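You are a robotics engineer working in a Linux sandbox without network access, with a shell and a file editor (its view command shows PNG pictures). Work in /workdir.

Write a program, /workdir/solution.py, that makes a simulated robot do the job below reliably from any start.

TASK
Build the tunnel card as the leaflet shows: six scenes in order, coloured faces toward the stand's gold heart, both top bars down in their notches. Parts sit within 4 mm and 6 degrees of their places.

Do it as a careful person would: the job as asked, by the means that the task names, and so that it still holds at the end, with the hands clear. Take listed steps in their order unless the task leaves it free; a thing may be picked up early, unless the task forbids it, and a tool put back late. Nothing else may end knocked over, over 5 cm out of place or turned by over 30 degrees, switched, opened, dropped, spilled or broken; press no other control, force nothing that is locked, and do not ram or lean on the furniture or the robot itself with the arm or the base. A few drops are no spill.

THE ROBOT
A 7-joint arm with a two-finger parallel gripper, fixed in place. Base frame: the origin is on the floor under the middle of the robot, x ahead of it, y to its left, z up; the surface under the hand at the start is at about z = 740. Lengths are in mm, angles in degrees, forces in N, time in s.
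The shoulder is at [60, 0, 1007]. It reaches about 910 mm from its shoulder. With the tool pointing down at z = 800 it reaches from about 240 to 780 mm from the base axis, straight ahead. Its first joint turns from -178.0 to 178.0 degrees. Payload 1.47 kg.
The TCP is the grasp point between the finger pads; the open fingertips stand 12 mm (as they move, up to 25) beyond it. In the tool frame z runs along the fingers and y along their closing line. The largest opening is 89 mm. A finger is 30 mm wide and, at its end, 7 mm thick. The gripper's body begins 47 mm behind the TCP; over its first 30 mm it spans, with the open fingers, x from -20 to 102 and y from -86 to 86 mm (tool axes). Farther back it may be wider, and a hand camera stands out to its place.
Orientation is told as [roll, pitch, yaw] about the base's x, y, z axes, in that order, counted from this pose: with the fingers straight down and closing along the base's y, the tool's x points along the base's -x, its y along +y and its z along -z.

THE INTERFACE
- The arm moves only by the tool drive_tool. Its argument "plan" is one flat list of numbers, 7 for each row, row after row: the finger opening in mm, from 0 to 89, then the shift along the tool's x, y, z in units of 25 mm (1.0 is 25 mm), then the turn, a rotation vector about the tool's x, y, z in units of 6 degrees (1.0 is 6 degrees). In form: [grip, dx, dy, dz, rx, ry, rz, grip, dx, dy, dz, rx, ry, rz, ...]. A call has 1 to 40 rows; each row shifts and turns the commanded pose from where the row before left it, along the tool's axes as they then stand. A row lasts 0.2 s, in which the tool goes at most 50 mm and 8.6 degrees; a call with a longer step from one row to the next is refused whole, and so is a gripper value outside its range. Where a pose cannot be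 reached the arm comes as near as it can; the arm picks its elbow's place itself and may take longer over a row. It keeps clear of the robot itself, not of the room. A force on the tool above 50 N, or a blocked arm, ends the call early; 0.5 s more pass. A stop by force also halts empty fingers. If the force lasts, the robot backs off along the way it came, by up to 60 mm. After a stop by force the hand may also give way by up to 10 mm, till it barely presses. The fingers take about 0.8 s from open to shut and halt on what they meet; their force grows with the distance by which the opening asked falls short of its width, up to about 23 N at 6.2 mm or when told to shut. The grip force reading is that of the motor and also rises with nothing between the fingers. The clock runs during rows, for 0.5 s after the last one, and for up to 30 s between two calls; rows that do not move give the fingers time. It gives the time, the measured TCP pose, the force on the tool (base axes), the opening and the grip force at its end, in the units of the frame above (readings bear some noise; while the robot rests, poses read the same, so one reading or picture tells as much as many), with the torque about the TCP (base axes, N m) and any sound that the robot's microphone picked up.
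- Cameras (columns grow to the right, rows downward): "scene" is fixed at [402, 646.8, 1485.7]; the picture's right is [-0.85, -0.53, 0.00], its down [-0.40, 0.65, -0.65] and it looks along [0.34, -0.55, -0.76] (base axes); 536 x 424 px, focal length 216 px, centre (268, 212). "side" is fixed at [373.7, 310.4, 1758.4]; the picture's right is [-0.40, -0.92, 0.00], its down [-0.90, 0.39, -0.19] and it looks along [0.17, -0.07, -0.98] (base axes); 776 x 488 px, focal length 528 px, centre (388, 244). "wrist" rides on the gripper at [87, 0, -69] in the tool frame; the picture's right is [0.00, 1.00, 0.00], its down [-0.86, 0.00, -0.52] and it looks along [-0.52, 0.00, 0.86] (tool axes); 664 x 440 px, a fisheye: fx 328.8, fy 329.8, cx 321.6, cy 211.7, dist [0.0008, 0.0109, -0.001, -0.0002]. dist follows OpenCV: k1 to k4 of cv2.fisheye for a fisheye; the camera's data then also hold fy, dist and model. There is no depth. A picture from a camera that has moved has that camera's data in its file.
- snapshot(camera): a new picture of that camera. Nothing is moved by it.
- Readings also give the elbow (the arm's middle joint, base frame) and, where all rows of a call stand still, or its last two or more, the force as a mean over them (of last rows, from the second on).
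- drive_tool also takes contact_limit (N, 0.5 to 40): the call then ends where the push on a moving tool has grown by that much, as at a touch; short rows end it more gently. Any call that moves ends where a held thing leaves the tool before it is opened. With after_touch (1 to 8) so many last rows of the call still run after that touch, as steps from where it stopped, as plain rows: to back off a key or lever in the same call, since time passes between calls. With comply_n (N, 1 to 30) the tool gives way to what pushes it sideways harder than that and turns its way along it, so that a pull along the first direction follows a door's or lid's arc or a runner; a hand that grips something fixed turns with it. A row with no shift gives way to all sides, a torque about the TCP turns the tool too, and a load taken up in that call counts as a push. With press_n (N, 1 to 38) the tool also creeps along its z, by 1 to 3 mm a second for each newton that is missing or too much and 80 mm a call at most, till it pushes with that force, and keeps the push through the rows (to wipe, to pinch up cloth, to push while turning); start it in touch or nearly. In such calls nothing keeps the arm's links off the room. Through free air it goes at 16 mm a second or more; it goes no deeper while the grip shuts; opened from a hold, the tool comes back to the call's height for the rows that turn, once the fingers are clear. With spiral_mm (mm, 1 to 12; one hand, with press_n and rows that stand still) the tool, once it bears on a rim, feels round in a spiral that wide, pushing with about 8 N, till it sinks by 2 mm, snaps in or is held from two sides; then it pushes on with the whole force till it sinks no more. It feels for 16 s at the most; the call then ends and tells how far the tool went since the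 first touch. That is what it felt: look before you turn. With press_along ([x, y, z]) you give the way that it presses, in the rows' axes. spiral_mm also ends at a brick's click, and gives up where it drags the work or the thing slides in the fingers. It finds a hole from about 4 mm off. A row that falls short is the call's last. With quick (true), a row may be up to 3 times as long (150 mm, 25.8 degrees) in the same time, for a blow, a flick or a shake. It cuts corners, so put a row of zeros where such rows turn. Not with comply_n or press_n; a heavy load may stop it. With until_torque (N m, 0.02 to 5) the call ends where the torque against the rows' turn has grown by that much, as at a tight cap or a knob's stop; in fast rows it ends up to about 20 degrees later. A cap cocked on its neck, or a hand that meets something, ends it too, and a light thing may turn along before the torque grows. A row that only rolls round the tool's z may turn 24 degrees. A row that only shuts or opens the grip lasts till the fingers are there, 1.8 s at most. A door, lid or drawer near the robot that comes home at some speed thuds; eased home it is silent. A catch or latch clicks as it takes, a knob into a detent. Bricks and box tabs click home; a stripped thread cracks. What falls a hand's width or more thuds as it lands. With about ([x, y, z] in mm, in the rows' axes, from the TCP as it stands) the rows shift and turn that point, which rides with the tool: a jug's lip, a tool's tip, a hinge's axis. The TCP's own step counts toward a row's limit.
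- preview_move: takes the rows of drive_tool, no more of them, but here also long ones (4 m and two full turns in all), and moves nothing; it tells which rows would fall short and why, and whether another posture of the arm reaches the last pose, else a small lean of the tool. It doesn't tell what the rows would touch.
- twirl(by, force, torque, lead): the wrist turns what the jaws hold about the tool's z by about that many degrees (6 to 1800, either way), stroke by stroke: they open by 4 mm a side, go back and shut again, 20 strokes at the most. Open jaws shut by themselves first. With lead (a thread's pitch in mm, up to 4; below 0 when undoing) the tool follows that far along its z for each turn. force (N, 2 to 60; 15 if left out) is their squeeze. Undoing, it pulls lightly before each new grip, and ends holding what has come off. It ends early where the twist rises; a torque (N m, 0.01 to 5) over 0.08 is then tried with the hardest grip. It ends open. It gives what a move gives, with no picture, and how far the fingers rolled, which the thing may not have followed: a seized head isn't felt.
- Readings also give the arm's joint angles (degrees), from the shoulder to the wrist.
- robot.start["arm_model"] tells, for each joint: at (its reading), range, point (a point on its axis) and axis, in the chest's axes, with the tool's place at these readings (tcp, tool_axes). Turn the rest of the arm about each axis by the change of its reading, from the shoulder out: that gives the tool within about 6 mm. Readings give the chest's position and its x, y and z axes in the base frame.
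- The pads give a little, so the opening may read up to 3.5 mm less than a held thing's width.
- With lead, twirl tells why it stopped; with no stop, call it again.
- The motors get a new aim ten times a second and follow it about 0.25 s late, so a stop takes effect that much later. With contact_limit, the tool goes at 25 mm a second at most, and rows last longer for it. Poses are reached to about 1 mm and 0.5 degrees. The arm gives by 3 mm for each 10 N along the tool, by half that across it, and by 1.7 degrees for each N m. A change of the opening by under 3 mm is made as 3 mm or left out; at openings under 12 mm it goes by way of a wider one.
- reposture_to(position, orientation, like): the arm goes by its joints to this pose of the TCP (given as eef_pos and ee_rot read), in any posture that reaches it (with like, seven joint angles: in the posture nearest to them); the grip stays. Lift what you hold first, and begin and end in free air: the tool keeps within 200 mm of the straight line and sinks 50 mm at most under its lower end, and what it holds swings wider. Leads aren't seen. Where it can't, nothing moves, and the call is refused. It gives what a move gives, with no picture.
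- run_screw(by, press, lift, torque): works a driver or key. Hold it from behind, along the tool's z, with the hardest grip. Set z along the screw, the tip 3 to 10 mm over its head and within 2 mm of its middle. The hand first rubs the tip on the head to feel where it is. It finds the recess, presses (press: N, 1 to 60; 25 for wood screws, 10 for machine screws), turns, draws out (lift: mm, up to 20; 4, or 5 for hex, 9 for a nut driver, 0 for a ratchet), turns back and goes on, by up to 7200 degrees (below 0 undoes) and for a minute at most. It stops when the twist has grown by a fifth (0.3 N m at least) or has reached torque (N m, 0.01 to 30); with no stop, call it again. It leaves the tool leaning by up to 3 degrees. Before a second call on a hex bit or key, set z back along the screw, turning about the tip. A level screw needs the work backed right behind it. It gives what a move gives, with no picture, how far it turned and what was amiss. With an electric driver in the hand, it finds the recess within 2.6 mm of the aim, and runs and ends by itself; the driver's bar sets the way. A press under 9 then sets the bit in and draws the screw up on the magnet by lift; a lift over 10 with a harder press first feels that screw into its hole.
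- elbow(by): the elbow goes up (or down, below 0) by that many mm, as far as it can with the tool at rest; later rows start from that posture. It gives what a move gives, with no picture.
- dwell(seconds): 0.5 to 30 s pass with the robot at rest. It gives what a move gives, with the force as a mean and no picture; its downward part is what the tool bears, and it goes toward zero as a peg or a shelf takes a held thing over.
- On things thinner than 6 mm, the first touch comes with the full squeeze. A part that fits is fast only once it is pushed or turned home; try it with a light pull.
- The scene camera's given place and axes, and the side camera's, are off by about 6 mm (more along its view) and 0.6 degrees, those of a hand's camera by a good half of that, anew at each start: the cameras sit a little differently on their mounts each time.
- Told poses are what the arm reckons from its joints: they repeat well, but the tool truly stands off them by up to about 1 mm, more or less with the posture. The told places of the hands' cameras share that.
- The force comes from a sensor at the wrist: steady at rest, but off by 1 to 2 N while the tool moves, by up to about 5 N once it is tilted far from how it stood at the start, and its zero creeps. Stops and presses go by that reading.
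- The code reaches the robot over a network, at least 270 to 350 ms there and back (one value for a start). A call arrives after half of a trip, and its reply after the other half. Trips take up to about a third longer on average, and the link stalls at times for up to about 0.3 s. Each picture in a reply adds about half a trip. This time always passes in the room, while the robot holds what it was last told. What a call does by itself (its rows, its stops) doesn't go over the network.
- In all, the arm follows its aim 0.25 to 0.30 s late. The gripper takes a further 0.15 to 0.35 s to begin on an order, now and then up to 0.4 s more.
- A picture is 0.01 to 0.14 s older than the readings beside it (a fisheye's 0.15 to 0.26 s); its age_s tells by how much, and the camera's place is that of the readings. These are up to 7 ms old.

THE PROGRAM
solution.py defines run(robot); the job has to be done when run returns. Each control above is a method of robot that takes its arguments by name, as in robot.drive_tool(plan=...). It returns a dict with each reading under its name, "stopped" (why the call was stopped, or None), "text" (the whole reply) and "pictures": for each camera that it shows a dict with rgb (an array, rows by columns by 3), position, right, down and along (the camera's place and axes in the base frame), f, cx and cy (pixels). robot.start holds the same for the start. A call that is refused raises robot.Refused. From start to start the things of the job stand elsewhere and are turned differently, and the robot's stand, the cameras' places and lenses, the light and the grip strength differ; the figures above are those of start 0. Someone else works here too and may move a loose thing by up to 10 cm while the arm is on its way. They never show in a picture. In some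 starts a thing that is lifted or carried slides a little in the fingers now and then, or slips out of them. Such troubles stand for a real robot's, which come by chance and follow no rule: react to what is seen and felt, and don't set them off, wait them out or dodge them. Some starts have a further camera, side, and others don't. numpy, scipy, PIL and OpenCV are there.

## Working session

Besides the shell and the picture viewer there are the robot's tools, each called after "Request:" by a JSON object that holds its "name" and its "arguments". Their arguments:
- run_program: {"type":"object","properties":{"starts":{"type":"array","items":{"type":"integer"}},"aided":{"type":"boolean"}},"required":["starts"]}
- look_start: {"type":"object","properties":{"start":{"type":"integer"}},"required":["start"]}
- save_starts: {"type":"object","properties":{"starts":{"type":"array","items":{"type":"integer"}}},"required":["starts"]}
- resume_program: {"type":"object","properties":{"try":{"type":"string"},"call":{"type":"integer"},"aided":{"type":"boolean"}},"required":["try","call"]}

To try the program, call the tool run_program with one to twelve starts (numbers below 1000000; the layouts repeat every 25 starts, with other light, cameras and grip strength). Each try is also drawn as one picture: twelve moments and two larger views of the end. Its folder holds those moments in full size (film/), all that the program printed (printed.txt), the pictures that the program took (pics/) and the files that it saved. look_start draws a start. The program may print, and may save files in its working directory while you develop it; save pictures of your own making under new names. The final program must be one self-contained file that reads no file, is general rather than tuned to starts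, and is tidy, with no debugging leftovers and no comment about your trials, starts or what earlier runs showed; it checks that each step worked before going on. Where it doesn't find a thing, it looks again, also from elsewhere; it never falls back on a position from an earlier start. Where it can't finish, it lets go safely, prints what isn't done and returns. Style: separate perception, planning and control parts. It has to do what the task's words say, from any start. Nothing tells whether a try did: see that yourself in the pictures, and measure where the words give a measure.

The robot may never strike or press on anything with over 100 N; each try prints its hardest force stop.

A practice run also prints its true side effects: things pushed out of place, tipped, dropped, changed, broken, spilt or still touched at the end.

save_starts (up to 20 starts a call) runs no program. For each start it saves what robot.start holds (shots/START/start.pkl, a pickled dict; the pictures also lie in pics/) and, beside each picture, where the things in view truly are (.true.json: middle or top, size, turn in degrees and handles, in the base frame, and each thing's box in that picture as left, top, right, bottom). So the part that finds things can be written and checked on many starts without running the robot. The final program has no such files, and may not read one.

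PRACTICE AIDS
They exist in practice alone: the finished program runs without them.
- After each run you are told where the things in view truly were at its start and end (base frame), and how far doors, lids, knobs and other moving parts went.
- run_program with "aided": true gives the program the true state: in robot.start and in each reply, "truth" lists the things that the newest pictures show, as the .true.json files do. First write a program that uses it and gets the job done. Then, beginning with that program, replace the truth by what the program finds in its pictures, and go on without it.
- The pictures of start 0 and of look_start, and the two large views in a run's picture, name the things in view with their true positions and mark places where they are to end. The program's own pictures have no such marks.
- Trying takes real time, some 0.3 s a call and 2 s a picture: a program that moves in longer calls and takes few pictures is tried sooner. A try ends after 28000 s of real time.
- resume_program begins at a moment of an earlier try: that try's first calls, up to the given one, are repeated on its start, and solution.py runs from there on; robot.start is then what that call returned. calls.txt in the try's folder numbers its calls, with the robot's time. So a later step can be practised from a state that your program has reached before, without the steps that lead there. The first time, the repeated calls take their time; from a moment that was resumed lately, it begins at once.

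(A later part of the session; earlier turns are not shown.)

Request:
{"name": "run_program", "arguments": {"starts": [0,1,2,4,5,8,9,12], "aided": true}}

```text
start 0: the program ran to its end; ended at 220 s after 118 calls; force stops 0; side effects: none; picture: runs/008_start0/film.png
truly, at the start (base frame, mm): sky scene card middle [609.0, 65.0, 801.0], turned -90.0 degrees; mountain scene card middle [563.0, 515.0, 801.0], turned -90.0 degrees; forest scene card middle [654.0, 65.0, 801.0], turned -90.0 degrees; cottage scene card middle [654.0, 515.0, 801.0], turned -90.0 degrees; garden scene card middle [564.0, 65.0, 801.0], turned -90.0 degrees; window scene card middle [605.0, 515.0, 802.0], turned -90.0 degrees; notched top bar middle [487.0, 378.0, 765.0], turned 0.0 degrees; notched top bar middle [487.0, 202.0, 765.0], turned 0.0 degrees
truly, at the end (base frame, mm): sky scene card middle [689.0, 291.0, 823.0], turned -91.0 degrees; mountain scene card middle [667.0, 291.0, 823.0], turned -91.0 degrees; forest scene card middle [644.0, 291.0, 823.0], turned -91.0 degrees; cottage scene card middle [627.0, 300.0, 838.0], turned -86.0 degrees; garden scene card middle [600.0, 292.0, 823.0], turned -91.0 degrees; window scene card middle [577.0, 292.0, 824.0], turned -91.0 degrees; notched top bar middle [637.0, 338.0, 886.0], turned -89.0 degrees; notched top bar middle [598.0, 248.0, 893.0], turned -86.0 degrees; grooved card stand middle [633.0, 291.0, 775.0], turned -91.0 degrees; teal work board middle [572.0, 290.0, 752.0], turned -90.0 degrees; tunnel card leaflet middle [894.0, 303.0, 873.0], turned -79.0 degrees
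 rel [ -0.3   0.5 -58.8] w 2.0 19.9
T 127.4 garden_25 [561.0, 66.0, 826.0] -90.0 1 rel [ -0.6   1.3 -59.7] w 2.0 19.6
T 129.2 garden_up [562.0, 66.0, 921.0] -90.0 1 rel [  0.6   1.1 -59. ] w 2.0 19.8
T 132.2 garden_over [600.0, 291.0, 921.0] -90.0 0 rel [  0.2   1.3 -59.8] w 2.0 19.3
T 133.7 garden_pre [598.0, 292.0, 863.0] -90.0 1 rel [ -0.9   1.3 -60.1] w 2.0 19.3
T 137.5 garden_in [599.0, 290.0, 823.0] -90.0 0 rel [  0.3   0.4 -59.7] w 2.0 19.0
T 141.2 garden_out [599.0, 290.0, 823.0] -90.0 0 rel [   0.7    1.  -108.1] w 12.8 0.1
T 144.5 window_look [605.0, 515.0, 802.0] -90.0 2 rel [  29.1   30.2 -148.6] w 20.0 0.0
T 150.5 window_grip [607.0, 515.0, 801.0] -90.0 0 rel [  0.   34.1 -61.7] w 2.0 19.8
T 152.1 window_25 [607.0, 514.0, 824.0] -90.0 0 rel [  0.1  34.1 -61.7] w 2.0 19.2
T 154.0 window_up [606.0, 515.0, 920.0] -90.0 0 rel [ -0.2  34.3 -61.2] w 2.0 19.8
T 157.2 window_over [578.0, 290.0, 921.0] -90.0 0 rel [  0.7  34.3 -60.5] w 2.0 19.8
T 158.7 window_pre [577.0, 290.0, 862.0] -90.0 0 rel [ -0.2  34.2 -60.7] w 2.0 20.2
T 162.3 window_in [577.0, 290.0, 823.0] -90.0 0 rel [ -0.5  34.4 -61.6] w 2.0 19.5
T 166.6 window_out [577.0, 290.0, 823.0] -90.0 0 rel [  -0.3   34.2 -110. ] w 12.8 0.0
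T 171.1 bar0_look [487.0, 202.0, 765.0] 0.0 0 rel [  0.7  -1.  -90.4] w 24.8 0.1
T 175.8 bar0_grip [487.0, 202.0, 765.0] 0.0 0 rel [  0.    0.7 -30. ] w 6.0 22.5
T 180.0 bar0_up [486.0, 203.0, 915.0] 0.0 0 rel [  0.3   1.4 -29.9] w 6.0 22.8
T 184.9 bar0_pre [632.0, 245.0, 912.0] -89.0 15 rel [  1.1  -0.1 -25.5] w 6.4 22.6
   stop 186.9 [631.  244.9 935. ] stopped in row 3: the force on the tool changed by as much a [-2.0, 0.6, 0.0]
T 186.9 bar0_in [630.0, 245.0, 914.0] -89.0 16 rel [ -1.    0.1 -21. ] w 6.0 23.0
T 190.8 bar0_out [600.0, 249.0, 894.0] -89.0 33 rel [-31.3   5.1 -90.8] w 20.0 0.0
T 198.5 bar1_look [487.0, 378.0, 765.0] 0.0 0 rel [ -1.7   0.3 -90.5] w 24.8 0.0
T 204.0 bar1_grip [487.0, 379.0, 765.0] 0.0 0 rel [ -0.4   0.2 -31.1] w 6.0 22.2
T 207.9 bar1_up [487.0, 378.0, 915.0] 0.0 1 rel [  0.4   0.4 -30.9] w 6.0 22.8
T 212.6 bar1_pre [633.0, 334.0, 900.0] -90.0 0 rel [ -0.2  -0.1 -31.5] w 6.0 22.2
   stop 215.3 [632.6 334.9 920.5] stopped in row 6: the force on the tool changed by as much a [0.6, 0.3, 1.6]
T 215.3 bar1_in [633.0, 335.0, 889.0] -90.0 0 rel [  0.4   0.1 -31.5] w 6.0 22.8
T 219.0 bar1_out [637.0, 338.0, 886.0] -89.0 14 rel [  4.7   3.  -83.4] w 20.0 0.1
T 219.0 end [633.0, 291.0, 775.0] -91.0 0 rel [   0.7  -44.  -194.4] w 20.0 0.1
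END

start 1: the program ran to its end; ended at 221 s after 119 calls; force stops 0; side effects: none; picture: runs/008_start1/film.png
truly, at the start (base frame, mm): sky scene card middle [609.0, 65.0, 801.0], turned -90.0 degrees; mountain scene card middle [563.0, 515.0, 801.0], turned -90.0 degrees; forest scene card middle [654.0, 65.0, 801.0], turned -90.0 degrees; cottage scene card middle [654.0, 515.0, 801.0], turned -90.0 degrees; garden scene card middle [564.0, 65.0, 801.0], turned -90.0 degrees; window scene card middle [605.0, 515.0, 802.0], turned -90.0 degrees; notched top bar middle [487.0, 378.0, 765.0], turned 0.0 degrees; notched top bar middle [487.0, 202.0, 765.0], turned 0.0 degrees; teal work board middle [572.0, 290.0, 752.0], turned -90.0 degrees; grooved card stand middle [632.0, 290.0, 775.0], turned -90.0 degrees
truly, at the end (base frame, mm): sky scene card middle [687.0, 290.0, 823.0], turned -90.0 degrees; mountain scene card middle [665.0, 290.0, 823.0], turned -90.0 degrees; forest scene card middle [643.0, 290.0, 823.0], turned -90.0 degrees; cottage scene card middle [621.0, 290.0, 823.0], turned -90.0 degrees; garden scene card middle [599.0, 290.0, 823.0], turned -90.0 degrees; window scene card middle [577.0, 290.0, 823.0], turned -90.0 degrees; notched top bar middle [632.0, 335.0, 873.0], turned -90.0 degrees; notched top bar middle [632.0, 245.0, 873.0], turned -90.0 degrees; grooved card stand middle [632.0, 290.0, 775.0], turned -90.0 degrees; teal work board middle [572.0, 290.0, 752.0], turned -90.0 degrees; tunnel card leaflet middle [895.0, 342.0, 873.0], turned -89.0 degrees
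4.5
T 115.4 cottage_out [621.0, 290.0, 823.0] -90.0 0 rel [   1.1   35.1 -109.9] w 12.8 0.0
T 119.1 garden_look [564.0, 65.0, 801.0] -90.0 2 rel [  29.6   29.9 -147.7] w 20.1 0.0
T 125.6 garden_grip [562.0, 65.0, 801.0] -90.0 0 rel [  0.   -0.2 -59.8] w 2.0 24.6
T 127.3 garden_25 [562.0, 64.0, 827.0] -90.0 0 rel [  0.2  -0.5 -59.1] w 2.0 24.2
T 129.2 garden_up [562.0, 65.0, 921.0] -90.0 0 rel [ -0.3   0.1 -59.3] w 2.0 24.2
T 132.1 garden_over [599.0, 290.0, 919.0] -90.0 0 rel [  0.1   0.3 -59.7] w 2.0 24.7
T 133.6 garden_pre [599.0, 290.0, 864.0] -90.0 0 rel [  0.2  -0.4 -60. ] w 2.0 24.8
T 137.2 garden_in [599.0, 290.0, 823.0] -90.0 0 rel [ -0.3   0.3 -59.8] w 2.0 24.0
T 141.0 garden_out [599.0, 290.0, 823.0] -90.0 0 rel [   0.1    0.1 -108.3] w 12.8 0.1
T 144.4 window_look [605.0, 515.0, 802.0] -90.0 2 rel [  29.6   29.7 -148.9] w 20.1 0.0
T 150.2 window_grip [607.0, 515.0, 802.0] -90.0 0 rel [  0.   33.9 -59.2] w 2.0 24.4
T 151.9 window_25 [608.0, 513.0, 827.0] -90.0 1 rel [  0.8  33.3 -60.1] w 2.0 24.7
T 153.8 window_up [606.0, 515.0, 921.0] -90.0 0 rel [ -0.4  33.9 -59.8] w 2.0 24.1
T 156.7 window_over [577.0, 290.0, 921.0] -90.0 0 rel [  0.4  33.6 -59.9] w 2.0 24.1
T 158.2 window_pre [578.0, 289.0, 864.0] -90.0 0 rel [ -0.3  33.8 -60.1] w 2.0 24.5
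T 162.0 window_in [577.0, 290.0, 823.0] -90.0 0 rel [ -0.2  34.7 -60.1] w 2.0 24.6
T 165.8 window_out [577.0, 290.0, 823.0] -90.0 0 rel [  -0.1   35.  -109.2] w 12.8 0.0
T 171.9 bar0_look [487.0, 202.0, 765.0] 0.0 0 rel [  0.7  -0.1 -91.3] w 24.8 0.1
T 177.2 bar0_grip [487.0, 202.0, 765.0] 0.0 0 rel [  0.1   0.9 -29.7] w 6.0 27.9
T 181.2 bar0_up [487.0, 205.0, 916.0] 0.0 1 rel [ -0.1   2.  -30.2] w 6.0 27.8
T 186.2 bar0_pre [634.0, 245.0, 901.0] -90.0 0 rel [  1.9  -0.4 -29.4] w 6.0 27.8
T 189.4 bar0_in [634.0, 245.0, 873.0] -90.0 0 rel [  2.1  -0.5 -29.8] w 6.0 27.6
T 193.1 bar0_out [634.0, 245.0, 873.0] -90.0 0 rel [  2.3  -0.2 -78.7] w 20.1 0.0
T 199.9 bar1_look [487.0, 378.0, 765.0] 0.0 0 rel [  0.2  -0.8 -91.6] w 24.8 0.1
T 204.9 bar1_grip [487.0, 379.0, 765.0] 0.0 1 rel [ -0.2   0.8 -30.1] w 6.0 28.2
T 208.9 bar1_up [486.0, 379.0, 916.0] 0.0 0 rel [  0.4   0.8 -29.8] w 6.0 27.6
T 213.8 bar1_pre [633.0, 335.0, 900.0] -90.0 1 rel [  1.2  -0.3 -30.4] w 6.0 27.5
T 216.8 bar1_in [633.0, 335.0, 873.0] -90.0 0 rel [  0.8  -0.6 -30. ] w 6.0 28.0
T 220.7 bar1_out [632.0, 335.0, 873.0] -90.0 0 rel [  0.5  -0.5 -78.5] w 20.1 0.0
T 220.7 end [632.0, 290.0, 775.0] -90.0 0 rel [   0.5  -45.5 -176.5] w 20.1 0.0
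END

start 2: the program ran to its end; ended at 210 s after 119 calls; force stops 0; side effects: none; picture: runs/008_start2/film.png
truly, at the start (base frame, mm): sky scene card middle [609.0, 65.0, 801.0], turned -90.0 degrees; mountain scene card middle [563.0, 515.0, 801.0], turned -90.0 degrees; forest scene card middle [654.0, 65.0, 801.0], turned -90.0 degrees; cottage scene card middle [654.0, 515.0, 801.0], turned -90.0 degrees; garden scene card middle [564.0, 65.0, 801.0], turned -90.0 degrees; window scene card middle [605.0, 515.0, 802.0], turned -90.0 degrees; notched top bar middle [487.0, 378.0, 765.0], turned 0.0 degrees; notched top bar middle [487.0, 202.0, 765.0], turned 0.0 degrees
truly, at the end (base frame, mm): sky scene card middle [687.0, 291.0, 823.0], turned -90.0 degrees; mountain scene card middle [665.0, 291.0, 823.0], turned -90.0 degrees; forest scene card middle [643.0, 290.0, 823.0], turned -90.0 degrees; cottage scene card middle [621.0, 290.0, 823.0], turned -90.0 degrees; garden scene card middle [599.0, 290.0, 823.0], turned -90.0 degrees; window scene card middle [577.0, 290.0, 823.0], turned -90.0 degrees; notched top bar middle [632.0, 335.0, 873.0], turned -90.0 degrees; notched top bar middle [632.0, 245.0, 873.0], turned -90.0 degrees; grooved card stand middle [632.0, 290.0, 775.0], turned -90.0 degrees; teal work board middle [572.0, 290.0, 752.0], turned -90.0 degrees; tunnel card leaflet middle [884.0, 324.0, 873.0], turned -88.0 degrees
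4.6
T 108.8 cottage_out [621.0, 290.0, 823.0] -90.0 0 rel [   0.7   34.4 -109.7] w 12.8 0.1
T 112.1 garden_look [564.0, 65.0, 801.0] -90.0 2 rel [  31.4   31.1 -149.7] w 20.0 0.1
T 117.6 garden_grip [562.0, 65.0, 802.0] -90.0 0 rel [  0.7   0.  -58.7] w 1.9 24.7
T 119.3 garden_25 [562.0, 66.0, 826.0] -90.0 0 rel [  0.    0.9 -59.9] w 1.9 24.0
T 121.1 garden_up [563.0, 65.0, 921.0] -90.0 0 rel [  0.3   0.7 -59.1] w 1.9 24.2
T 123.9 garden_over [599.0, 291.0, 922.0] -90.0 0 rel [  0.5   0.6 -59.2] w 1.9 24.7
T 125.4 garden_pre [599.0, 290.0, 863.0] -90.0 0 rel [ -0.3  -0.2 -59.8] w 1.9 24.4
T 128.9 garden_in [599.0, 291.0, 824.0] -90.0 0 rel [  0.1   0.7 -58.9] w 1.9 24.1
T 132.5 garden_out [599.0, 291.0, 823.0] -90.0 0 rel [  -0.1    0.8 -108.6] w 12.8 0.2
T 136.4 window_look [605.0, 515.0, 802.0] -90.0 2 rel [  29.5   30.4 -150.1] w 20.0 0.0
T 142.6 window_grip [607.0, 515.0, 801.0] -90.0 0 rel [  0.4  34.3 -60.3] w 1.9 24.5
T 145.0 window_25 [608.0, 516.0, 826.0] -90.0 0 rel [  0.9  34.9 -59.5] w 1.9 24.7
T 147.6 window_up [607.0, 514.0, 922.0] -90.0 0 rel [  0.5  34.4 -59.7] w 1.9 24.8
T 150.5 window_over [577.0, 290.0, 922.0] -90.0 0 rel [  0.1  34.3 -59.8] w 1.9 24.6
T 151.9 window_pre [577.0, 290.0, 864.0] -90.0 0 rel [  0.   34.5 -59.6] w 1.9 24.5
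T 155.4 window_in [577.0, 290.0, 824.0] -90.0 0 rel [ -0.4  34.7 -59.2] w 1.9 24.8
T 159.1 window_out [577.0, 290.0, 823.0] -90.0 0 rel [   0.    34.4 -109.2] w 12.8 0.2
T 163.4 bar0_look [487.0, 202.0, 765.0] 0.0 0 rel [  0.2  -0.7 -91.1] w 24.8 0.0
T 168.1 bar0_grip [487.0, 202.0, 765.0] 0.0 0 rel [  0.1  -0.3 -31.3] w 6.1 28.1
T 172.0 bar0_up [487.0, 200.0, 914.0] 0.0 1 rel [  0.2  -0.6 -31.5] w 6.1 27.6
T 176.9 bar0_pre [632.0, 245.0, 899.0] -90.0 0 rel [ -0.2  -0.1 -31.1] w 6.1 27.6
T 179.8 bar0_in [632.0, 245.0, 873.0] -90.0 0 rel [ -0.3  -0.8 -31.3] w 6.1 28.1
T 183.5 bar0_out [632.0, 245.0, 873.0] -90.0 0 rel [  0.5  -0.1 -79.4] w 20.0 0.1
T 189.8 bar1_look [487.0, 378.0, 765.0] 0.0 0 rel [  0.3  -0.7 -90.8] w 24.8 0.1
T 194.6 bar1_grip [487.0, 378.0, 765.0] 0.0 0 rel [  0.4   0.1 -30.8] w 6.1 27.6
T 198.5 bar1_up [488.0, 378.0, 915.0] 0.0 0 rel [  0.3   0.5 -30.6] w 6.1 27.7
T 203.1 bar1_pre [632.0, 335.0, 900.0] -90.0 1 rel [  0.4   0.  -31.3] w 6.1 27.8
T 206.1 bar1_in [633.0, 335.0, 873.0] -90.0 0 rel [  0.3  -0.3 -30.6] w 6.1 27.7
T 209.7 bar1_out [632.0, 335.0, 873.0] -90.0 0 rel [  0.2   0.3 -77.3] w 20.0 0.0
T 209.7 end [632.0, 290.0, 775.0] -90.0 0 rel [   0.2  -44.7 -175.3] w 20.0 0.0
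END

start 4: the program ran to its end; ended at 210 s after 119 calls; force stops 0; side effects: none; picture: runs/008_start4/film.png
truly, at the start (base frame, mm): sky scene card middle [609.0, -35.0, 801.0], turned -90.0 degrees; mountain scene card middle [564.0, 415.0, 801.0], turned -90.0 degrees; forest scene card middle [654.0, -35.0, 801.0], turned -90.0 degrees; cottage scene card middle [654.0, 415.0, 801.0], turned -90.0 degrees; garden scene card middle [564.0, -35.0, 801.0], turned -90.0 degrees; window scene card middle [605.0, 415.0, 802.0], turned -90.0 degrees; notched top bar middle [487.0, 278.0, 765.0], turned 0.0 degrees; notched top bar middle [487.0, 102.0, 765.0], turned 0.0 degrees; teal work board middle [572.0, 190.0, 752.0], turned -90.0 degrees
truly, at the end (base frame, mm): sky scene card middle [687.0, 190.0, 823.0], turned -90.0 degrees; mountain scene card middle [665.0, 190.0, 823.0], turned -90.0 degrees; forest scene card middle [643.0, 190.0, 823.0], turned -90.0 degrees; cottage scene card middle [621.0, 190.0, 823.0], turned -90.0 degrees; garden scene card middle [599.0, 190.0, 823.0], turned -90.0 degrees; window scene card middle [577.0, 190.0, 823.0], turned -90.0 degrees; notched top bar middle [632.0, 235.0, 873.0], turned -90.0 degrees; notched top bar middle [632.0, 145.0, 873.0], turned -90.0 degrees; grooved card stand middle [632.0, 190.0, 775.0], turned -90.0 degrees; teal work board middle [572.0, 190.0, 752.0], turned -90.0 degrees; tunnel card leaflet middle [860.0, 230.0, 873.0], turned -91.0 degrees
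T 108.0 cottage_out [621.0, 190.0, 823.0] -90.0 0 rel [   0.9   35.  -110.1] w 13.0 0.0
T 111.6 garden_look [564.0, -35.0, 801.0] -90.0 2 rel [  30.3   30.8 -148.2] w 20.2 0.1
T 117.2 garden_grip [562.0, -35.0, 802.0] -90.0 0 rel [ -0.1   0.  -58.6] w 2.2 24.5
T 118.8 garden_25 [562.0, -35.0, 827.0] -90.0 0 rel [ -0.1  -0.4 -58.7] w 2.2 24.4
T 120.7 garden_up [561.0, -35.0, 922.0] -90.0 0 rel [ -0.7   0.3 -58.7] w 2.2 24.9
T 123.6 garden_over [600.0, 190.0, 921.0] -90.0 0 rel [  0.4   0.4 -59.2] w 2.2 24.2
T 125.1 garden_pre [599.0, 191.0, 864.0] -90.0 0 rel [  0.    1.2 -58.9] w 2.2 24.2
T 128.8 garden_in [599.0, 190.0, 824.0] -90.0 0 rel [  0.    0.  -58.9] w 2.2 24.0
T 132.7 garden_out [599.0, 190.0, 823.0] -90.0 0 rel [   0.8    0.1 -109.1] w 13.0 0.0
T 135.8 window_look [605.0, 415.0, 802.0] -90.0 2 rel [  29.    29.8 -149.4] w 20.2 0.1
T 141.8 window_grip [607.0, 415.0, 802.0] -90.0 0 rel [ -0.1   0.1 -58.5] w 2.2 24.2
T 143.5 window_25 [607.0, 415.0, 827.0] -90.0 0 rel [  0.    0.1 -58.7] w 2.2 24.2
T 145.3 window_up [607.0, 415.0, 922.0] -90.0 0 rel [  0.3   0.3 -58.5] w 2.2 24.3
T 148.3 window_over [578.0, 190.0, 921.0] -90.0 0 rel [  0.2  -0.1 -59.3] w 2.2 24.8
T 149.8 window_pre [577.0, 190.0, 864.0] -90.0 0 rel [  0.   -0.5 -59.1] w 2.2 24.4
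T 153.4 window_in [577.0, 191.0, 824.0] -90.0 0 rel [ -0.4   0.4 -58.7] w 2.2 24.9
T 157.2 window_out [577.0, 191.0, 823.0] -90.0 0 rel [   0.4    0.7 -108.4] w 13.0 0.0
T 161.8 bar0_look [487.0, 102.0, 765.0] 0.0 0 rel [ -0.3  -0.7 -90.9] w 24.8 0.1
T 166.7 bar0_grip [487.0, 102.0, 766.0] 0.0 1 rel [ -0.4   0.4 -29.7] w 6.1 27.3
T 170.6 bar0_up [487.0, 102.0, 915.0] 0.0 0 rel [  0.3   0.1 -29.8] w 6.1 27.6
T 175.4 bar0_pre [632.0, 145.0, 900.0] -90.0 0 rel [  0.1  -0.1 -30. ] w 6.1 27.5
T 178.5 bar0_in [633.0, 145.0, 873.0] -90.0 0 rel [  0.4  -0.3 -29.7] w 6.1 27.4
T 182.2 bar0_out [632.0, 145.0, 873.0] -90.0 0 rel [ -0.3  -0.3 -79.1] w 20.2 0.1
T 188.9 bar1_look [487.0, 278.0, 765.0] 0.0 0 rel [  0.1  -1.3 -90.6] w 24.8 0.0
T 193.6 bar1_grip [487.0, 278.0, 765.0] 0.0 1 rel [ -0.4   0.1 -30.7] w 6.1 27.3
T 197.6 bar1_up [487.0, 278.0, 915.0] 0.0 0 rel [  0.1   0.  -30.6] w 6.1 27.3
T 202.4 bar1_pre [632.0, 234.0, 900.0] -90.0 0 rel [ -0.1  -0.5 -30.9] w 6.1 27.7
T 205.4 bar1_in [633.0, 235.0, 873.0] -90.0 0 rel [  0.4   0.1 -30.7] w 6.1 27.3
T 209.6 bar1_out [632.0, 235.0, 873.0] -90.0 0 rel [  0.7  -0.8 -77.5] w 20.2 0.1
T 209.6 end [632.0, 190.0, 775.0] -90.0 0 rel [   0.7  -45.8 -175.5] w 20.2 0.1
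END

start 5: the program ran to its end; ended at 207 s after 119 calls; force stops 0; side effects: none; picture: runs/008_start5/film.png
truly, at the start (base frame, mm): sky scene card middle [559.0, -35.0, 801.0], turned -90.0 degrees; mountain scene card middle [514.0, 415.0, 801.0], turned -90.0 degrees; forest scene card middle [604.0, -35.0, 801.0], turned -90.0 degrees; cottage scene card middle [604.0, 415.0, 801.0], turned -90.0 degrees; garden scene card middle [514.0, -35.0, 801.0], turned -90.0 degrees; window scene card middle [555.0, 415.0, 802.0], turned -90.0 degrees; notched top bar middle [437.0, 278.0, 765.0], turned 0.0 degrees; notched top bar middle [437.0, 102.0, 765.0], turned 0.0 degrees
truly, at the end (base frame, mm): sky scene card middle [634.0, 134.0, 823.0], turned -74.0 degrees; mountain scene card middle [613.0, 128.0, 823.0], turned -74.0 degrees; forest scene card middle [593.0, 121.0, 823.0], turned -74.0 degrees; cottage scene card middle [580.0, 118.0, 836.0], turned -78.0 degrees; garden scene card middle [550.0, 110.0, 823.0], turned -74.0 degrees; window scene card middle [606.0, 308.0, 750.0], turned -1.0 degrees; notched top bar middle [582.0, 229.0, 765.0], turned -90.0 degrees; notched top bar middle [579.0, 136.0, 899.0], turned -86.0 degrees; grooved card stand middle [581.0, 119.0, 775.0], turned -74.0 degrees; teal work board middle [522.0, 190.0, 752.0], turned -90.0 degrees; tunnel card leaflet middle [832.0, 219.0, 873.0], turned -92.0 degrees
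el [ -0.3   0.1 -58.1] w 1.9 24.0
T 119.5 garden_25 [512.0, -34.0, 828.0] -90.0 0 rel [  0.    0.9 -58. ] w 1.9 24.0
T 121.4 garden_up [512.0, -35.0, 922.0] -90.0 0 rel [  0.2  -0.2 -58.6] w 1.9 24.2
T 124.8 garden_over [549.0, 184.0, 922.0] -90.0 0 rel [ -0.3   1.2 -58.3] w 1.9 24.0
T 126.2 garden_pre [549.0, 185.0, 865.0] -90.0 0 rel [ -0.5   0.6 -57.9] w 1.9 24.2
T 129.7 garden_in [548.0, 185.0, 825.0] -90.0 0 rel [ -0.4   0.8 -57.6] w 1.9 24.6
T 133.4 garden_out [549.0, 185.0, 823.0] -90.0 0 rel [   0.4    0.7 -109.2] w 12.7 0.1
T 136.4 window_look [555.0, 415.0, 802.0] -90.0 2 rel [  29.1   30.4 -147.8] w 19.9 0.1
T 142.0 window_grip [556.0, 415.0, 802.0] -90.0 1 rel [ -0.2   0.3 -59.1] w 1.9 24.9
T 143.6 window_25 [557.0, 416.0, 826.0] -90.0 0 rel [  0.2   0.9 -60.1] w 1.9 24.7
T 145.6 window_up [558.0, 415.0, 921.0] -90.0 0 rel [  0.6   0.3 -59.6] w 1.9 24.8
T 149.2 window_over [525.0, 186.0, 920.0] -90.0 2 rel [ -0.6   1.5 -59.5] w 1.9 24.8
T 150.7 window_pre [527.0, 186.0, 863.0] -90.0 2 rel [ -0.6   1.5 -59.9] w 1.9 24.3
   stop 153.1 [528.3 184.1 913.3] stopped in row 6: the force on the tool changed by as much a [-0.8, 0.5, 0.5]
T 153.1 window_in [528.0, 186.0, 854.0] -90.0 2 rel [ -0.3   1.9 -59.3] w 1.9 24.3
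T 156.8 window_out [606.0, 308.0, 750.0] -1.0 90 rel [  78.8  124.2 -213.8] w 12.7 0.2
T 160.8 bar0_look [437.0, 102.0, 765.0] 0.0 0 rel [ -0.9  -0.7 -91.6] w 24.7 0.0
T 165.5 bar0_grip [437.0, 102.0, 765.0] 0.0 0 rel [  0.1   0.4 -30.4] w 6.0 27.4
T 169.4 bar0_up [437.0, 103.0, 915.0] 0.0 1 rel [  0.1   0.1 -30.8] w 6.0 27.8
T 174.1 bar0_pre [586.0, 139.0, 907.0] -90.0 1 rel [  1.4  -0.1 -30.7] w 6.0 27.8
   stop 176.1 [581.8 137.6 929.3] stopped in row 4: the force on the tool changed by as much a [-1.0, -0.4, 1.2]
T 176.1 bar0_in [581.0, 138.0, 900.0] -90.0 1 rel [ -0.8   0.4 -29.3] w 6.0 27.0
T 179.7 bar0_out [579.0, 136.0, 899.0] -86.0 10 rel [ -2.7  -2.7 -80. ] w 19.9 0.1
T 186.1 bar1_look [437.0, 278.0, 765.0] 0.0 0 rel [ -0.3  -0.1 -91.5] w 24.7 0.1
T 190.8 bar1_grip [437.0, 278.0, 765.0] 0.0 0 rel [  0.1   0.1 -30.9] w 6.0 27.9
T 194.7 bar1_up [437.0, 278.0, 915.0] 0.0 0 rel [  0.2   0.2 -30.5] w 6.0 27.8
T 199.4 bar1_pre [582.0, 229.0, 900.0] -90.0 0 rel [  0.3   0.3 -30.6] w 6.0 27.8
T 202.3 bar1_in [582.0, 229.0, 871.0] -90.0 0 rel [  0.    0.2 -30.7] w 6.0 27.5
T 206.3 bar1_out [579.0, 136.0, 899.0] -86.0 10 rel [ -2.5 -92.4 -53.1] w 19.9 0.0
T 206.3 end [581.0, 119.0, 775.0] -74.0 0 rel [  -0.5 -109.4 -177.1] w 19.9 0.0
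END

start 8: the program ran to its end; ended at 206 s after 119 calls; force stops 0; side effects: none; picture: runs/008_start8/film.png
truly, at the start (base frame, mm): sky scene card middle [609.0, 15.0, 801.0], turned -90.0 degrees; mountain scene card middle [564.0, 465.0, 801.0], turned -90.0 degrees; forest scene card middle [654.0, 15.0, 801.0], turned -90.0 degrees; cottage scene card middle [654.0, 465.0, 801.0], turned -90.0 degrees; garden scene card middle [564.0, 15.0, 801.0], turned -90.0 degrees; window scene card middle [605.0, 465.0, 802.0], turned -90.0 degrees; notched top bar middle [487.0, 328.0, 765.0], turned 0.0 degrees; notched top bar middle [487.0, 152.0, 765.0], turned 0.0 degrees; teal work board middle [572.0, 240.0, 752.0], turned -90.0 degrees; grooved card stand middle [632.0, 240.0, 775.0], turned -90.0 degrees
truly, at the end (base frame, mm): sky scene card middle [687.0, 240.0, 823.0], turned -90.0 degrees; mountain scene card middle [665.0, 240.0, 823.0], turned -90.0 degrees; forest scene card middle [643.0, 240.0, 823.0], turned -90.0 degrees; cottage scene card middle [621.0, 240.0, 823.0], turned -90.0 degrees; garden scene card middle [599.0, 240.0, 823.0], turned -90.0 degrees; window scene card middle [577.0, 240.0, 823.0], turned -90.0 degrees; notched top bar middle [632.0, 285.0, 873.0], turned -90.0 degrees; notched top bar middle [632.0, 195.0, 873.0], turned -90.0 degrees; grooved card stand middle [632.0, 240.0, 775.0], turned -90.0 degrees; teal work board middle [572.0, 240.0, 752.0], turned -90.0 degrees; tunnel card leaflet middle [878.0, 312.0, 873.0], turned -88.0 degrees
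4.4
T 106.9 cottage_out [621.0, 240.0, 823.0] -90.0 0 rel [  -0.5   34.3 -109.5] w 12.7 0.1
T 110.5 garden_look [564.0, 15.0, 801.0] -90.0 2 rel [  30.8   30.6 -149.4] w 19.9 0.1
T 115.9 garden_grip [562.0, 15.0, 802.0] -90.0 0 rel [  0.    0.1 -58.5] w 1.9 24.6
T 117.5 garden_25 [562.0, 15.0, 828.0] -90.0 0 rel [  0.2   0.3 -58.6] w 1.9 24.7
T 119.4 garden_up [562.0, 15.0, 922.0] -90.0 0 rel [ -0.3   0.1 -58.2] w 1.9 24.3
T 122.2 garden_over [599.0, 240.0, 921.0] -90.0 0 rel [  0.3   0.2 -58.9] w 1.9 24.5
T 123.7 garden_pre [598.0, 240.0, 864.0] -90.0 1 rel [ -0.1  -0.1 -58.7] w 1.9 24.2
T 127.2 garden_in [599.0, 240.0, 824.0] -90.0 0 rel [ -0.6   0.1 -58.4] w 1.9 24.4
T 130.9 garden_out [599.0, 240.0, 823.0] -90.0 0 rel [  -1.1    0.5 -109.4] w 12.7 0.1
T 134.2 window_look [605.0, 465.0, 802.0] -90.0 2 rel [  29.6   30.8 -147.3] w 19.9 0.0
T 139.7 window_grip [607.0, 465.0, 801.0] -90.0 0 rel [  0.4  33.8 -61.6] w 1.9 24.5
T 141.2 window_25 [608.0, 464.0, 825.0] -90.0 1 rel [ -0.3  33.8 -60.7] w 1.9 24.9
T 143.2 window_up [606.0, 465.0, 921.0] -90.0 0 rel [  0.   34.8 -60.7] w 1.9 24.2
T 146.0 window_over [577.0, 241.0, 920.0] -90.0 0 rel [  0.6  34.6 -60.9] w 1.9 24.4
T 147.5 window_pre [578.0, 239.0, 862.0] -90.0 0 rel [  0.1  33.7 -61.2] w 1.9 24.4
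T 151.0 window_in [577.0, 240.0, 824.0] -90.0 0 rel [  0.4  34.3 -60.4] w 1.9 24.7
T 154.7 window_out [577.0, 240.0, 823.0] -90.0 0 rel [   0.3   34.9 -109.6] w 12.7 0.0
T 159.0 bar0_look [487.0, 152.0, 765.0] 0.0 0 rel [  0.   -1.3 -91.8] w 24.7 0.1
T 163.8 bar0_grip [487.0, 152.0, 765.0] 0.0 1 rel [ -0.5  -0.2 -31.1] w 6.0 27.7
T 167.7 bar0_up [488.0, 152.0, 915.0] 0.0 0 rel [  0.    0.4 -30.7] w 6.0 27.3
T 172.4 bar0_pre [632.0, 195.0, 900.0] -90.0 0 rel [ -0.2  -0.1 -30.2] w 6.0 27.6
T 175.3 bar0_in [632.0, 195.0, 873.0] -90.0 0 rel [ -0.9   0.5 -30.9] w 6.0 27.3
T 179.0 bar0_out [632.0, 195.0, 873.0] -90.0 0 rel [  0.1   0.9 -78.9] w 19.9 0.0
T 185.4 bar1_look [487.0, 328.0, 765.0] 0.0 0 rel [ -0.5  -0.7 -90.9] w 24.7 0.0
T 190.2 bar1_grip [487.0, 327.0, 765.0] 0.0 1 rel [  0.3  -0.5 -30.2] w 6.0 27.3
T 194.1 bar1_up [487.0, 327.0, 916.0] 0.0 0 rel [ -0.3  -0.5 -29.6] w 6.0 27.4
T 198.8 bar1_pre [631.0, 285.0, 900.0] -90.0 1 rel [ -0.4   0.1 -29.8] w 6.0 27.2
T 201.7 bar1_in [632.0, 285.0, 873.0] -90.0 0 rel [ -0.9  -0.3 -30.1] w 6.0 27.5
T 205.4 bar1_out [632.0, 285.0, 873.0] -90.0 0 rel [ -0.5   0.1 -79.8] w 19.9 0.1
T 205.4 end [632.0, 240.0, 775.0] -90.0 0 rel [  -0.5  -44.9 -177.8] w 19.9 0.1
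END

start 9: the program ran to its end; ended at 211 s after 119 calls; force stops 0; side effects: none; picture: runs/008_start9/film.png
truly, at the start (base frame, mm): sky scene card middle [509.0, 115.0, 801.0], turned -90.0 degrees; mountain scene card middle [463.0, 565.0, 801.0], turned -90.0 degrees; forest scene card middle [554.0, 115.0, 801.0], turned -90.0 degrees; cottage scene card middle [554.0, 565.0, 801.0], turned -90.0 degrees; garden scene card middle [464.0, 115.0, 801.0], turned -90.0 degrees; window scene card middle [505.0, 565.0, 802.0], turned -90.0 degrees; notched top bar middle [387.0, 428.0, 765.0], turned 0.0 degrees; notched top bar middle [387.0, 252.0, 765.0], turned 0.0 degrees
truly, at the end (base frame, mm): sky scene card middle [587.0, 341.0, 823.0], turned -90.0 degrees; mountain scene card middle [565.0, 341.0, 823.0], turned -90.0 degrees; forest scene card middle [543.0, 341.0, 823.0], turned -90.0 degrees; cottage scene card middle [521.0, 341.0, 823.0], turned -90.0 degrees; garden scene card middle [499.0, 341.0, 823.0], turned -90.0 degrees; window scene card middle [477.0, 341.0, 823.0], turned -90.0 degrees; notched top bar middle [533.0, 386.0, 873.0], turned -90.0 degrees; notched top bar middle [532.0, 296.0, 873.0], turned -90.0 degrees; grooved card stand middle [532.0, 341.0, 775.0], turned -90.0 degrees; teal work board middle [472.0, 340.0, 752.0], turned -90.0 degrees; tunnel card leaflet middle [764.0, 405.0, 873.0], turned -90.0 degrees
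T 110.8 cottage_out [521.0, 341.0, 823.0] -90.0 0 rel [   0.2   35.4 -108.7] w 12.8 0.0
T 114.3 garden_look [464.0, 115.0, 801.0] -90.0 2 rel [  28.3   30.6 -149.8] w 20.0 0.0
T 119.7 garden_grip [462.0, 115.0, 802.0] -90.0 0 rel [  0.2  -0.1 -58.6] w 2.0 24.0
T 121.3 garden_25 [463.0, 115.0, 827.0] -90.0 1 rel [  0.6  -0.2 -59.4] w 2.0 24.3
T 123.2 garden_up [462.0, 114.0, 921.0] -90.0 0 rel [  0.3  -0.6 -59.5] w 2.0 24.2
T 126.2 garden_over [499.0, 341.0, 921.0] -90.0 0 rel [  0.5  -0.3 -58.8] w 2.0 24.1
T 127.6 garden_pre [499.0, 340.0, 864.0] -90.0 0 rel [  0.   -0.8 -60.2] w 2.0 23.7
T 131.1 garden_in [500.0, 341.0, 823.0] -90.0 0 rel [  0.6   0.2 -59.7] w 2.0 23.9
T 135.3 garden_out [499.0, 341.0, 823.0] -90.0 0 rel [  -0.3    0.3 -107.7] w 12.8 0.1
T 138.4 window_look [505.0, 565.0, 802.0] -90.0 2 rel [  31.    30.  -148.7] w 20.0 0.1
T 144.0 window_grip [507.0, 565.0, 802.0] -90.0 0 rel [  0.5  34.5 -59.5] w 2.0 25.1
T 145.6 window_25 [508.0, 565.0, 826.0] -90.0 0 rel [  0.6  34.9 -60.1] w 2.0 24.4
T 147.6 window_up [508.0, 566.0, 922.0] -90.0 0 rel [  0.3  34.9 -59.5] w 2.0 24.5
T 150.5 window_over [477.0, 341.0, 922.0] -90.0 0 rel [  0.7  34.6 -60.1] w 2.0 25.0
T 151.9 window_pre [477.0, 342.0, 863.0] -90.0 0 rel [  0.2  34.8 -59.6] w 2.0 24.7
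T 155.4 window_in [477.0, 341.0, 824.0] -90.0 0 rel [  0.3  34.7 -59.5] w 2.0 24.2
T 159.1 window_out [477.0, 341.0, 823.0] -90.0 0 rel [   0.4   35.2 -110.4] w 12.8 0.0
T 163.4 bar0_look [387.0, 252.0, 765.0] 0.0 0 rel [  0.2  -0.5 -90.9] w 24.8 0.0
T 168.3 bar0_grip [387.0, 252.0, 765.0] 0.0 1 rel [  0.2   0.1 -31.1] w 6.0 28.3
T 172.2 bar0_up [387.0, 252.0, 915.0] 0.0 1 rel [  0.7   0.4 -31.1] w 6.0 27.6
T 176.9 bar0_pre [532.0, 296.0, 900.0] -90.0 1 rel [  0.5   0.4 -30.4] w 6.0 27.5
T 179.8 bar0_in [533.0, 297.0, 873.0] -90.0 0 rel [  0.7   0.4 -31.1] w 6.0 27.5
T 183.9 bar0_out [532.0, 297.0, 873.0] -90.0 0 rel [ -0.1   1.  -79.2] w 20.0 0.1
T 190.5 bar1_look [387.0, 428.0, 765.0] 0.0 0 rel [  0.6  -0.2 -91. ] w 24.8 0.0
T 195.3 bar1_grip [387.0, 428.0, 765.0] 0.0 1 rel [  0.    0.7 -29.7] w 6.0 27.6
T 199.2 bar1_up [387.0, 429.0, 916.0] 0.0 1 rel [  0.4   1.4 -29.6] w 6.0 27.4
T 203.9 bar1_pre [533.0, 387.0, 901.0] -90.0 1 rel [  0.9   0.4 -29.8] w 6.0 27.5
T 206.8 bar1_in [533.0, 386.0, 873.0] -90.0 0 rel [  0.8   0.6 -29.8] w 6.0 28.0
T 210.5 bar1_out [533.0, 386.0, 873.0] -90.0 0 rel [  1.6   0.7 -79.1] w 20.0 0.0
T 210.5 end [532.0, 341.0, 775.0] -90.0 0 rel [   0.6  -44.3 -177.1] w 20.0 0.0
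END

start 12: the program ran to its end; ended at 211 s after 119 calls; force stops 0; side effects: none; picture: runs/008_start12/film.png
truly, at the start (base frame, mm): sky scene card middle [659.0, -35.0, 801.0], turned -90.0 degrees; mountain scene card middle [614.0, 415.0, 801.0], turned -90.0 degrees; forest scene card middle [704.0, -35.0, 801.0], turned -90.0 degrees; cottage scene card middle [704.0, 415.0, 801.0], turned -90.0 degrees; garden scene card middle [614.0, -35.0, 801.0], turned -90.0 degrees; window scene card middle [655.0, 415.0, 802.0], turned -90.0 degrees; notched top bar middle [537.0, 278.0, 765.0], turned 0.0 degrees; notched top bar middle [537.0, 102.0, 765.0], turned 0.0 degrees; teal work board middle [622.0, 190.0, 752.0], turned -90.0 degrees
truly, at the end (base frame, mm): sky scene card middle [737.0, 187.0, 823.0], turned -90.0 degrees; mountain scene card middle [716.0, 187.0, 823.0], turned -90.0 degrees; forest scene card middle [694.0, 187.0, 823.0], turned -90.0 degrees; cottage scene card middle [682.0, 183.0, 838.0], turned -99.0 degrees; garden scene card middle [649.0, 188.0, 823.0], turned -90.0 degrees; window scene card middle [627.0, 187.0, 823.0], turned -90.0 degrees; notched top bar middle [680.0, 235.0, 908.0], turned -100.0 degrees; notched top bar middle [690.0, 138.0, 886.0], turned -90.0 degrees; grooved card stand middle [682.0, 188.0, 775.0], turned -90.0 degrees; teal work board middle [622.0, 190.0, 752.0], turned -90.0 degrees; tunnel card leaflet middle [924.0, 143.0, 873.0], turned -96.0 degrees
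l [  0.1   0.  -59.4] w 1.9 24.5
T 119.4 garden_25 [612.0, -34.0, 826.0] -90.0 0 rel [ -0.3   0.7 -59.3] w 1.9 24.3
T 121.3 garden_up [612.0, -35.0, 921.0] -90.0 1 rel [  0.3  -0.3 -59.2] w 1.9 24.3
T 124.2 garden_over [648.0, 189.0, 921.0] -90.0 0 rel [ -0.2   0.2 -59.9] w 1.9 24.7
T 125.8 garden_pre [648.0, 188.0, 864.0] -90.0 0 rel [ -0.3   0.4 -59.6] w 1.9 24.7
T 129.4 garden_in [649.0, 188.0, 823.0] -90.0 0 rel [ -1.    0.8 -60.3] w 1.9 24.3
T 133.1 garden_out [649.0, 188.0, 823.0] -90.0 0 rel [  -0.4    0.1 -108.7] w 12.8 0.1
T 137.8 window_look [655.0, 415.0, 802.0] -90.0 2 rel [  31.1   30.7 -148.7] w 19.8 0.1
T 143.5 window_grip [657.0, 415.0, 802.0] -90.0 0 rel [ -0.1  34.4 -59.7] w 1.9 24.9
T 145.2 window_25 [656.0, 415.0, 826.0] -90.0 0 rel [ -0.8  34.3 -60. ] w 1.9 24.7
T 148.0 window_up [657.0, 415.0, 920.0] -90.0 0 rel [ -0.2  34.8 -60.1] w 1.9 24.1
T 150.9 window_over [627.0, 188.0, 922.0] -90.0 0 rel [  0.1  34.5 -60.3] w 1.9 24.7
T 153.1 window_pre [627.0, 188.0, 864.0] -90.0 0 rel [ -0.3  33.8 -60.6] w 1.9 24.7
T 156.7 window_in [627.0, 187.0, 823.0] -90.0 0 rel [ -0.7  34.1 -60.6] w 1.9 25.0
T 160.4 window_out [627.0, 187.0, 823.0] -90.0 0 rel [   0.2   33.7 -108.8] w 12.8 0.1
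T 164.8 bar0_look [537.0, 102.0, 765.0] 0.0 0 rel [ -0.4  -1.1 -90.8] w 25.0 0.0
T 169.6 bar0_grip [537.0, 102.0, 765.0] 0.0 0 rel [ -0.2  -0.1 -30.1] w 6.1 27.7
T 173.5 bar0_up [537.0, 102.0, 915.0] 0.0 1 rel [  0.1  -0.4 -29.8] w 6.1 27.8
T 178.3 bar0_pre [681.0, 143.0, 900.0] -90.0 1 rel [ -1.1   0.1 -30.3] w 6.1 27.2
   stop 181.1 [683.  142.6 917.5] stopped in row 7: the force on the tool changed by as much a [0.2, -0.6, 1.4]
T 181.1 bar0_in [683.0, 143.0, 887.0] -90.0 0 rel [  0.    0.4 -30.5] w 6.1 27.7
T 184.7 bar0_out [685.0, 142.0, 884.0] -92.0 17 rel [  3.2  -0.6 -83.1] w 19.8 0.1
T 191.2 bar1_look [537.0, 278.0, 765.0] 0.0 0 rel [  0.   -0.6 -91.4] w 25.0 0.0
T 196.0 bar1_grip [537.0, 278.0, 765.0] 0.0 0 rel [ -0.1  -0.2 -31. ] w 6.1 27.8
T 199.9 bar1_up [536.0, 278.0, 915.0] 0.0 0 rel [ -0.7  -0.3 -31.1] w 6.1 27.5
T 204.7 bar1_pre [683.0, 233.0, 909.0] -90.0 0 rel [ -0.2   0.  -31.5] w 6.1 27.8
   stop 206.7 [683.5 232.5 940.7] stopped in row 3: the force on the tool changed by as much a [-0.3, -0.4, 2.0]
T 206.7 bar1_in [683.0, 233.0, 909.0] -90.0 0 rel [ -0.5   0.5 -31.7] w 6.1 27.7
T 210.4 bar1_out [680.0, 235.0, 908.0] -100.0 10 rel [ -2.1   1.8 -81.2] w 19.8 0.0
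T 210.4 end [682.0, 188.0, 775.0] -90.0 0 rel [  -0.1  -45.2 -214.2] w 19.8 0.0
END
```

```bash
cd /workdir; grep -c LOST runs/008_*/printed.txt | tr '\n' ' '; echo; for s in 0 5 12; do echo == $s; grep -E "cottage|stop" runs/008_start$s/printed.txt | cut -c1-125 | head -14; done; echo; grep -E "_pre|o1" runs/008_start0/printed.txt | cut -c1-110;  grep -E "_out" runs/008_start5/printed.txt | cut -c1-70
```

```text
runs/008_start0/printed.txt:1 runs/008_start1/printed.txt:0 runs/008_start12/printed.txt:0 runs/008_start2/printed.txt:0 runs/008_start4/printed.txt:0 runs/008_start5/printed.txt:0 runs/008_start8/printed.txt:0 runs/008_start9/printed.txt:0 
== 0
   stop 63.0 [665.6 256.9 897.7] stopped in row 10: the force on the tool changed by as much  [0.0, 0.6, 1.4]
T 96.6 cottage_look [654.0, 515.0, 801.0] -90.0 2 rel [  29.5   31.  -150.9] w 20.0 0.0
T 103.1 cottage_grip [652.0, 516.0, 801.0] -90.0 0 rel [  0.1  35.3 -60.9] w 2.0 19.3
T 104.7 cottage_25 [651.0, 514.0, 806.0] -90.0 1 rel [  0.   33.  -79.4] w 2.0 19.2
T 106.8 cottage_up [652.0, 513.0, 901.0] -90.0 1 rel [  0.2  33.1 -79.9] w 2.0 19.2
T 109.8 cottage_over [621.0, 291.0, 904.0] -90.0 2 rel [  1.1  34.2 -78.4] w 2.0 18.8
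   stop 111.3 [621.4 254.7 923.2] stopped in row 3: the held thing left the tool; the commande [0.2, 0.5, 0.5]
T 111.3 cottage_pre [625.0, 298.0, 838.0] -87.0 13 rel [  3.6  43.3 -85.2] w 0.0 19.0
T 114.2 cottage_LOST [625.0, 298.0, 838.0] -87.0 13 rel [  3.6  43.3 -85.2] w 0.0 19.0
   stop 186.9 [631.  244.9 935. ] stopped in row 3: the force on the tool changed by as much a [-2.0, 0.6, 0.0]
   stop 215.3 [632.6 334.9 920.5] stopped in row 6: the force on the tool changed by as much a [0.6, 0.3, 1.6]
== 5
T 89.4 cottage_look [604.0, 415.0, 801.0] -90.0 2 rel [  30.    30.3 -148.2] w 19.9 0.1
T 94.9 cottage_grip [602.0, 414.0, 801.0] -90.0 0 rel [  0.1  -0.8 -61.1] w 1.9 24.0
T 96.3 cottage_25 [601.0, 414.0, 824.0] -90.0 0 rel [ -0.4  -1.  -60.7] w 1.9 24.0
T 98.2 cottage_up [603.0, 414.0, 920.0] -90.0 0 rel [  0.5   0.1 -61.1] w 1.9 24.5
T 101.0 cottage_over [569.0, 191.0, 919.0] -90.0 1 rel [  0.2   0.  -61.2] w 1.9 24.3
T 102.5 cottage_pre [571.0, 190.0, 862.0] -91.0 0 rel [ -0.7   0.2 -60.9] w 1.9 23.9
   stop 104.9 [572.7 189.6 913. ] stopped in row 6: the force on the tool changed by as much a [-0.8, -0.1, 0.8]
T 104.9 cottage_in [572.0, 190.0, 852.0] -90.0 1 rel [ -0.7   0.4 -61. ] w 1.9 24.3
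T 108.6 cottage_out [571.0, 183.0, 838.0] -90.0 13 rel [  -0.8   -6.4 -124.8] w 12.7 0.1
   stop 153.1 [528.3 184.1 913.3] stopped in row 6: the force on the tool changed by as much a [-0.8, 0.5, 0.5]
   stop 176.1 [581.8 137.6 929.3] stopped in row 4: the force on the tool changed by as much a [-1.0, -0.4, 1.2]
== 12
T 88.6 cottage_look [704.0, 415.0, 801.0] -90.0 2 rel [  29.9   29.7 -150.2] w 19.8 0.1
T 94.1 cottage_grip [702.0, 415.0, 801.0] -90.0 0 rel [  0.6  34.4 -60.8] w 1.9 24.4
T 95.8 cottage_25 [702.0, 415.0, 826.0] -90.0 1 rel [  0.   34.3 -60.5] w 1.9 24.8
T 97.6 cottage_up [703.0, 415.0, 920.0] -90.0 1 rel [  0.3  34.3 -60.3] w 1.9 24.3
T 100.7 cottage_over [671.0, 191.0, 922.0] -90.0 1 rel [ -0.3  35.5 -60.1] w 1.9 24.3
T 102.3 cottage_pre [671.0, 192.0, 862.0] -90.0 1 rel [  0.1  36.  -60. ] w 1.9 24.0
   stop 105.0 [672.2 154.4 908.4] stopped in row 7: the force on the tool changed by as much a [1.0, -1.0, 0.3]
T 105.0 cottage_in [672.0, 192.0, 850.0] -90.0 4 rel [ -0.2  37.6 -58.4] w 1.9 24.4
T 108.7 cottage_out [671.0, 186.0, 838.0] -90.0 13 rel [  -0.6   30.5 -120.7] w 12.8 0.0
   stop 181.1 [683.  142.6 917.5] stopped in row 7: the force on the tool changed by as much a [0.2, -0.6, 1.4]
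   stop 206.7 [683.5 232.5 940.7] stopped in row 3: the force on the tool changed by as much a [-0.3, -0.4, 2.0]

T 12.5 o1 [632.0, 290.0, 775.0] -90.0 0 rel [  -0.4    0.  -156.6] w 20.0 0.1
T 32.9 sky_pre [687.0, 290.0, 863.0] -90.0 1 rel [ -0.6  -0.1 -58.8] w 2.0 19.2
T 59.4 mountain_pre [665.0, 289.0, 850.0] -90.0 1 rel [ -0.9  34.  -73.4] w 2.0 19.3
T 84.4 forest_pre [643.0, 290.0, 864.0] -90.0 1 rel [  0.2   0.3 -58.2] w 2.0 19.4
T 111.3 cottage_pre [625.0, 298.0, 838.0] -87.0 13 rel [  3.6  43.3 -85.2] w 0.0 19.0
T 133.7 garden_pre [598.0, 292.0, 863.0] -90.0 1 rel [ -0.9   1.3 -60.1] w 2.0 19.3
T 158.7 window_pre [577.0, 290.0, 862.0] -90.0 0 rel [ -0.2  34.2 -60.7] w 2.0 20.2
T 184.9 bar0_pre [632.0, 245.0, 912.0] -89.0 15 rel [  1.1  -0.1 -25.5] w 6.4 22.6
T 212.6 bar1_pre [633.0, 334.0, 900.0] -90.0 0 rel [ -0.2  -0.1 -31.5] w 6.0 22.2
T 36.5 sky_out [637.0, 190.0, 823.0] -90.0 0 rel [  -0.8   -0.5 -110.1
T 60.2 mountain_out [615.0, 190.0, 823.0] -90.0 0 rel [   0.4   -0.9 -
T 86.2 forest_out [593.0, 190.0, 823.0] -90.0 0 rel [  -0.5    0.4 -10
T 108.6 cottage_out [571.0, 183.0, 838.0] -90.0 13 rel [  -0.8   -6.4 
T 133.4 garden_out [549.0, 185.0, 823.0] -90.0 0 rel [   0.4    0.7 -1
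T 156.8 window_out [606.0, 308.0, 750.0] -1.0 90 rel [  78.8  124.2 -2
T 179.7 bar0_out [579.0, 136.0, 899.0] -86.0 10 rel [ -2.7  -2.7 -80. 
T 206.3 bar1_out [579.0, 136.0, 899.0] -86.0 10 rel [ -2.5 -92.4 -53.1
```

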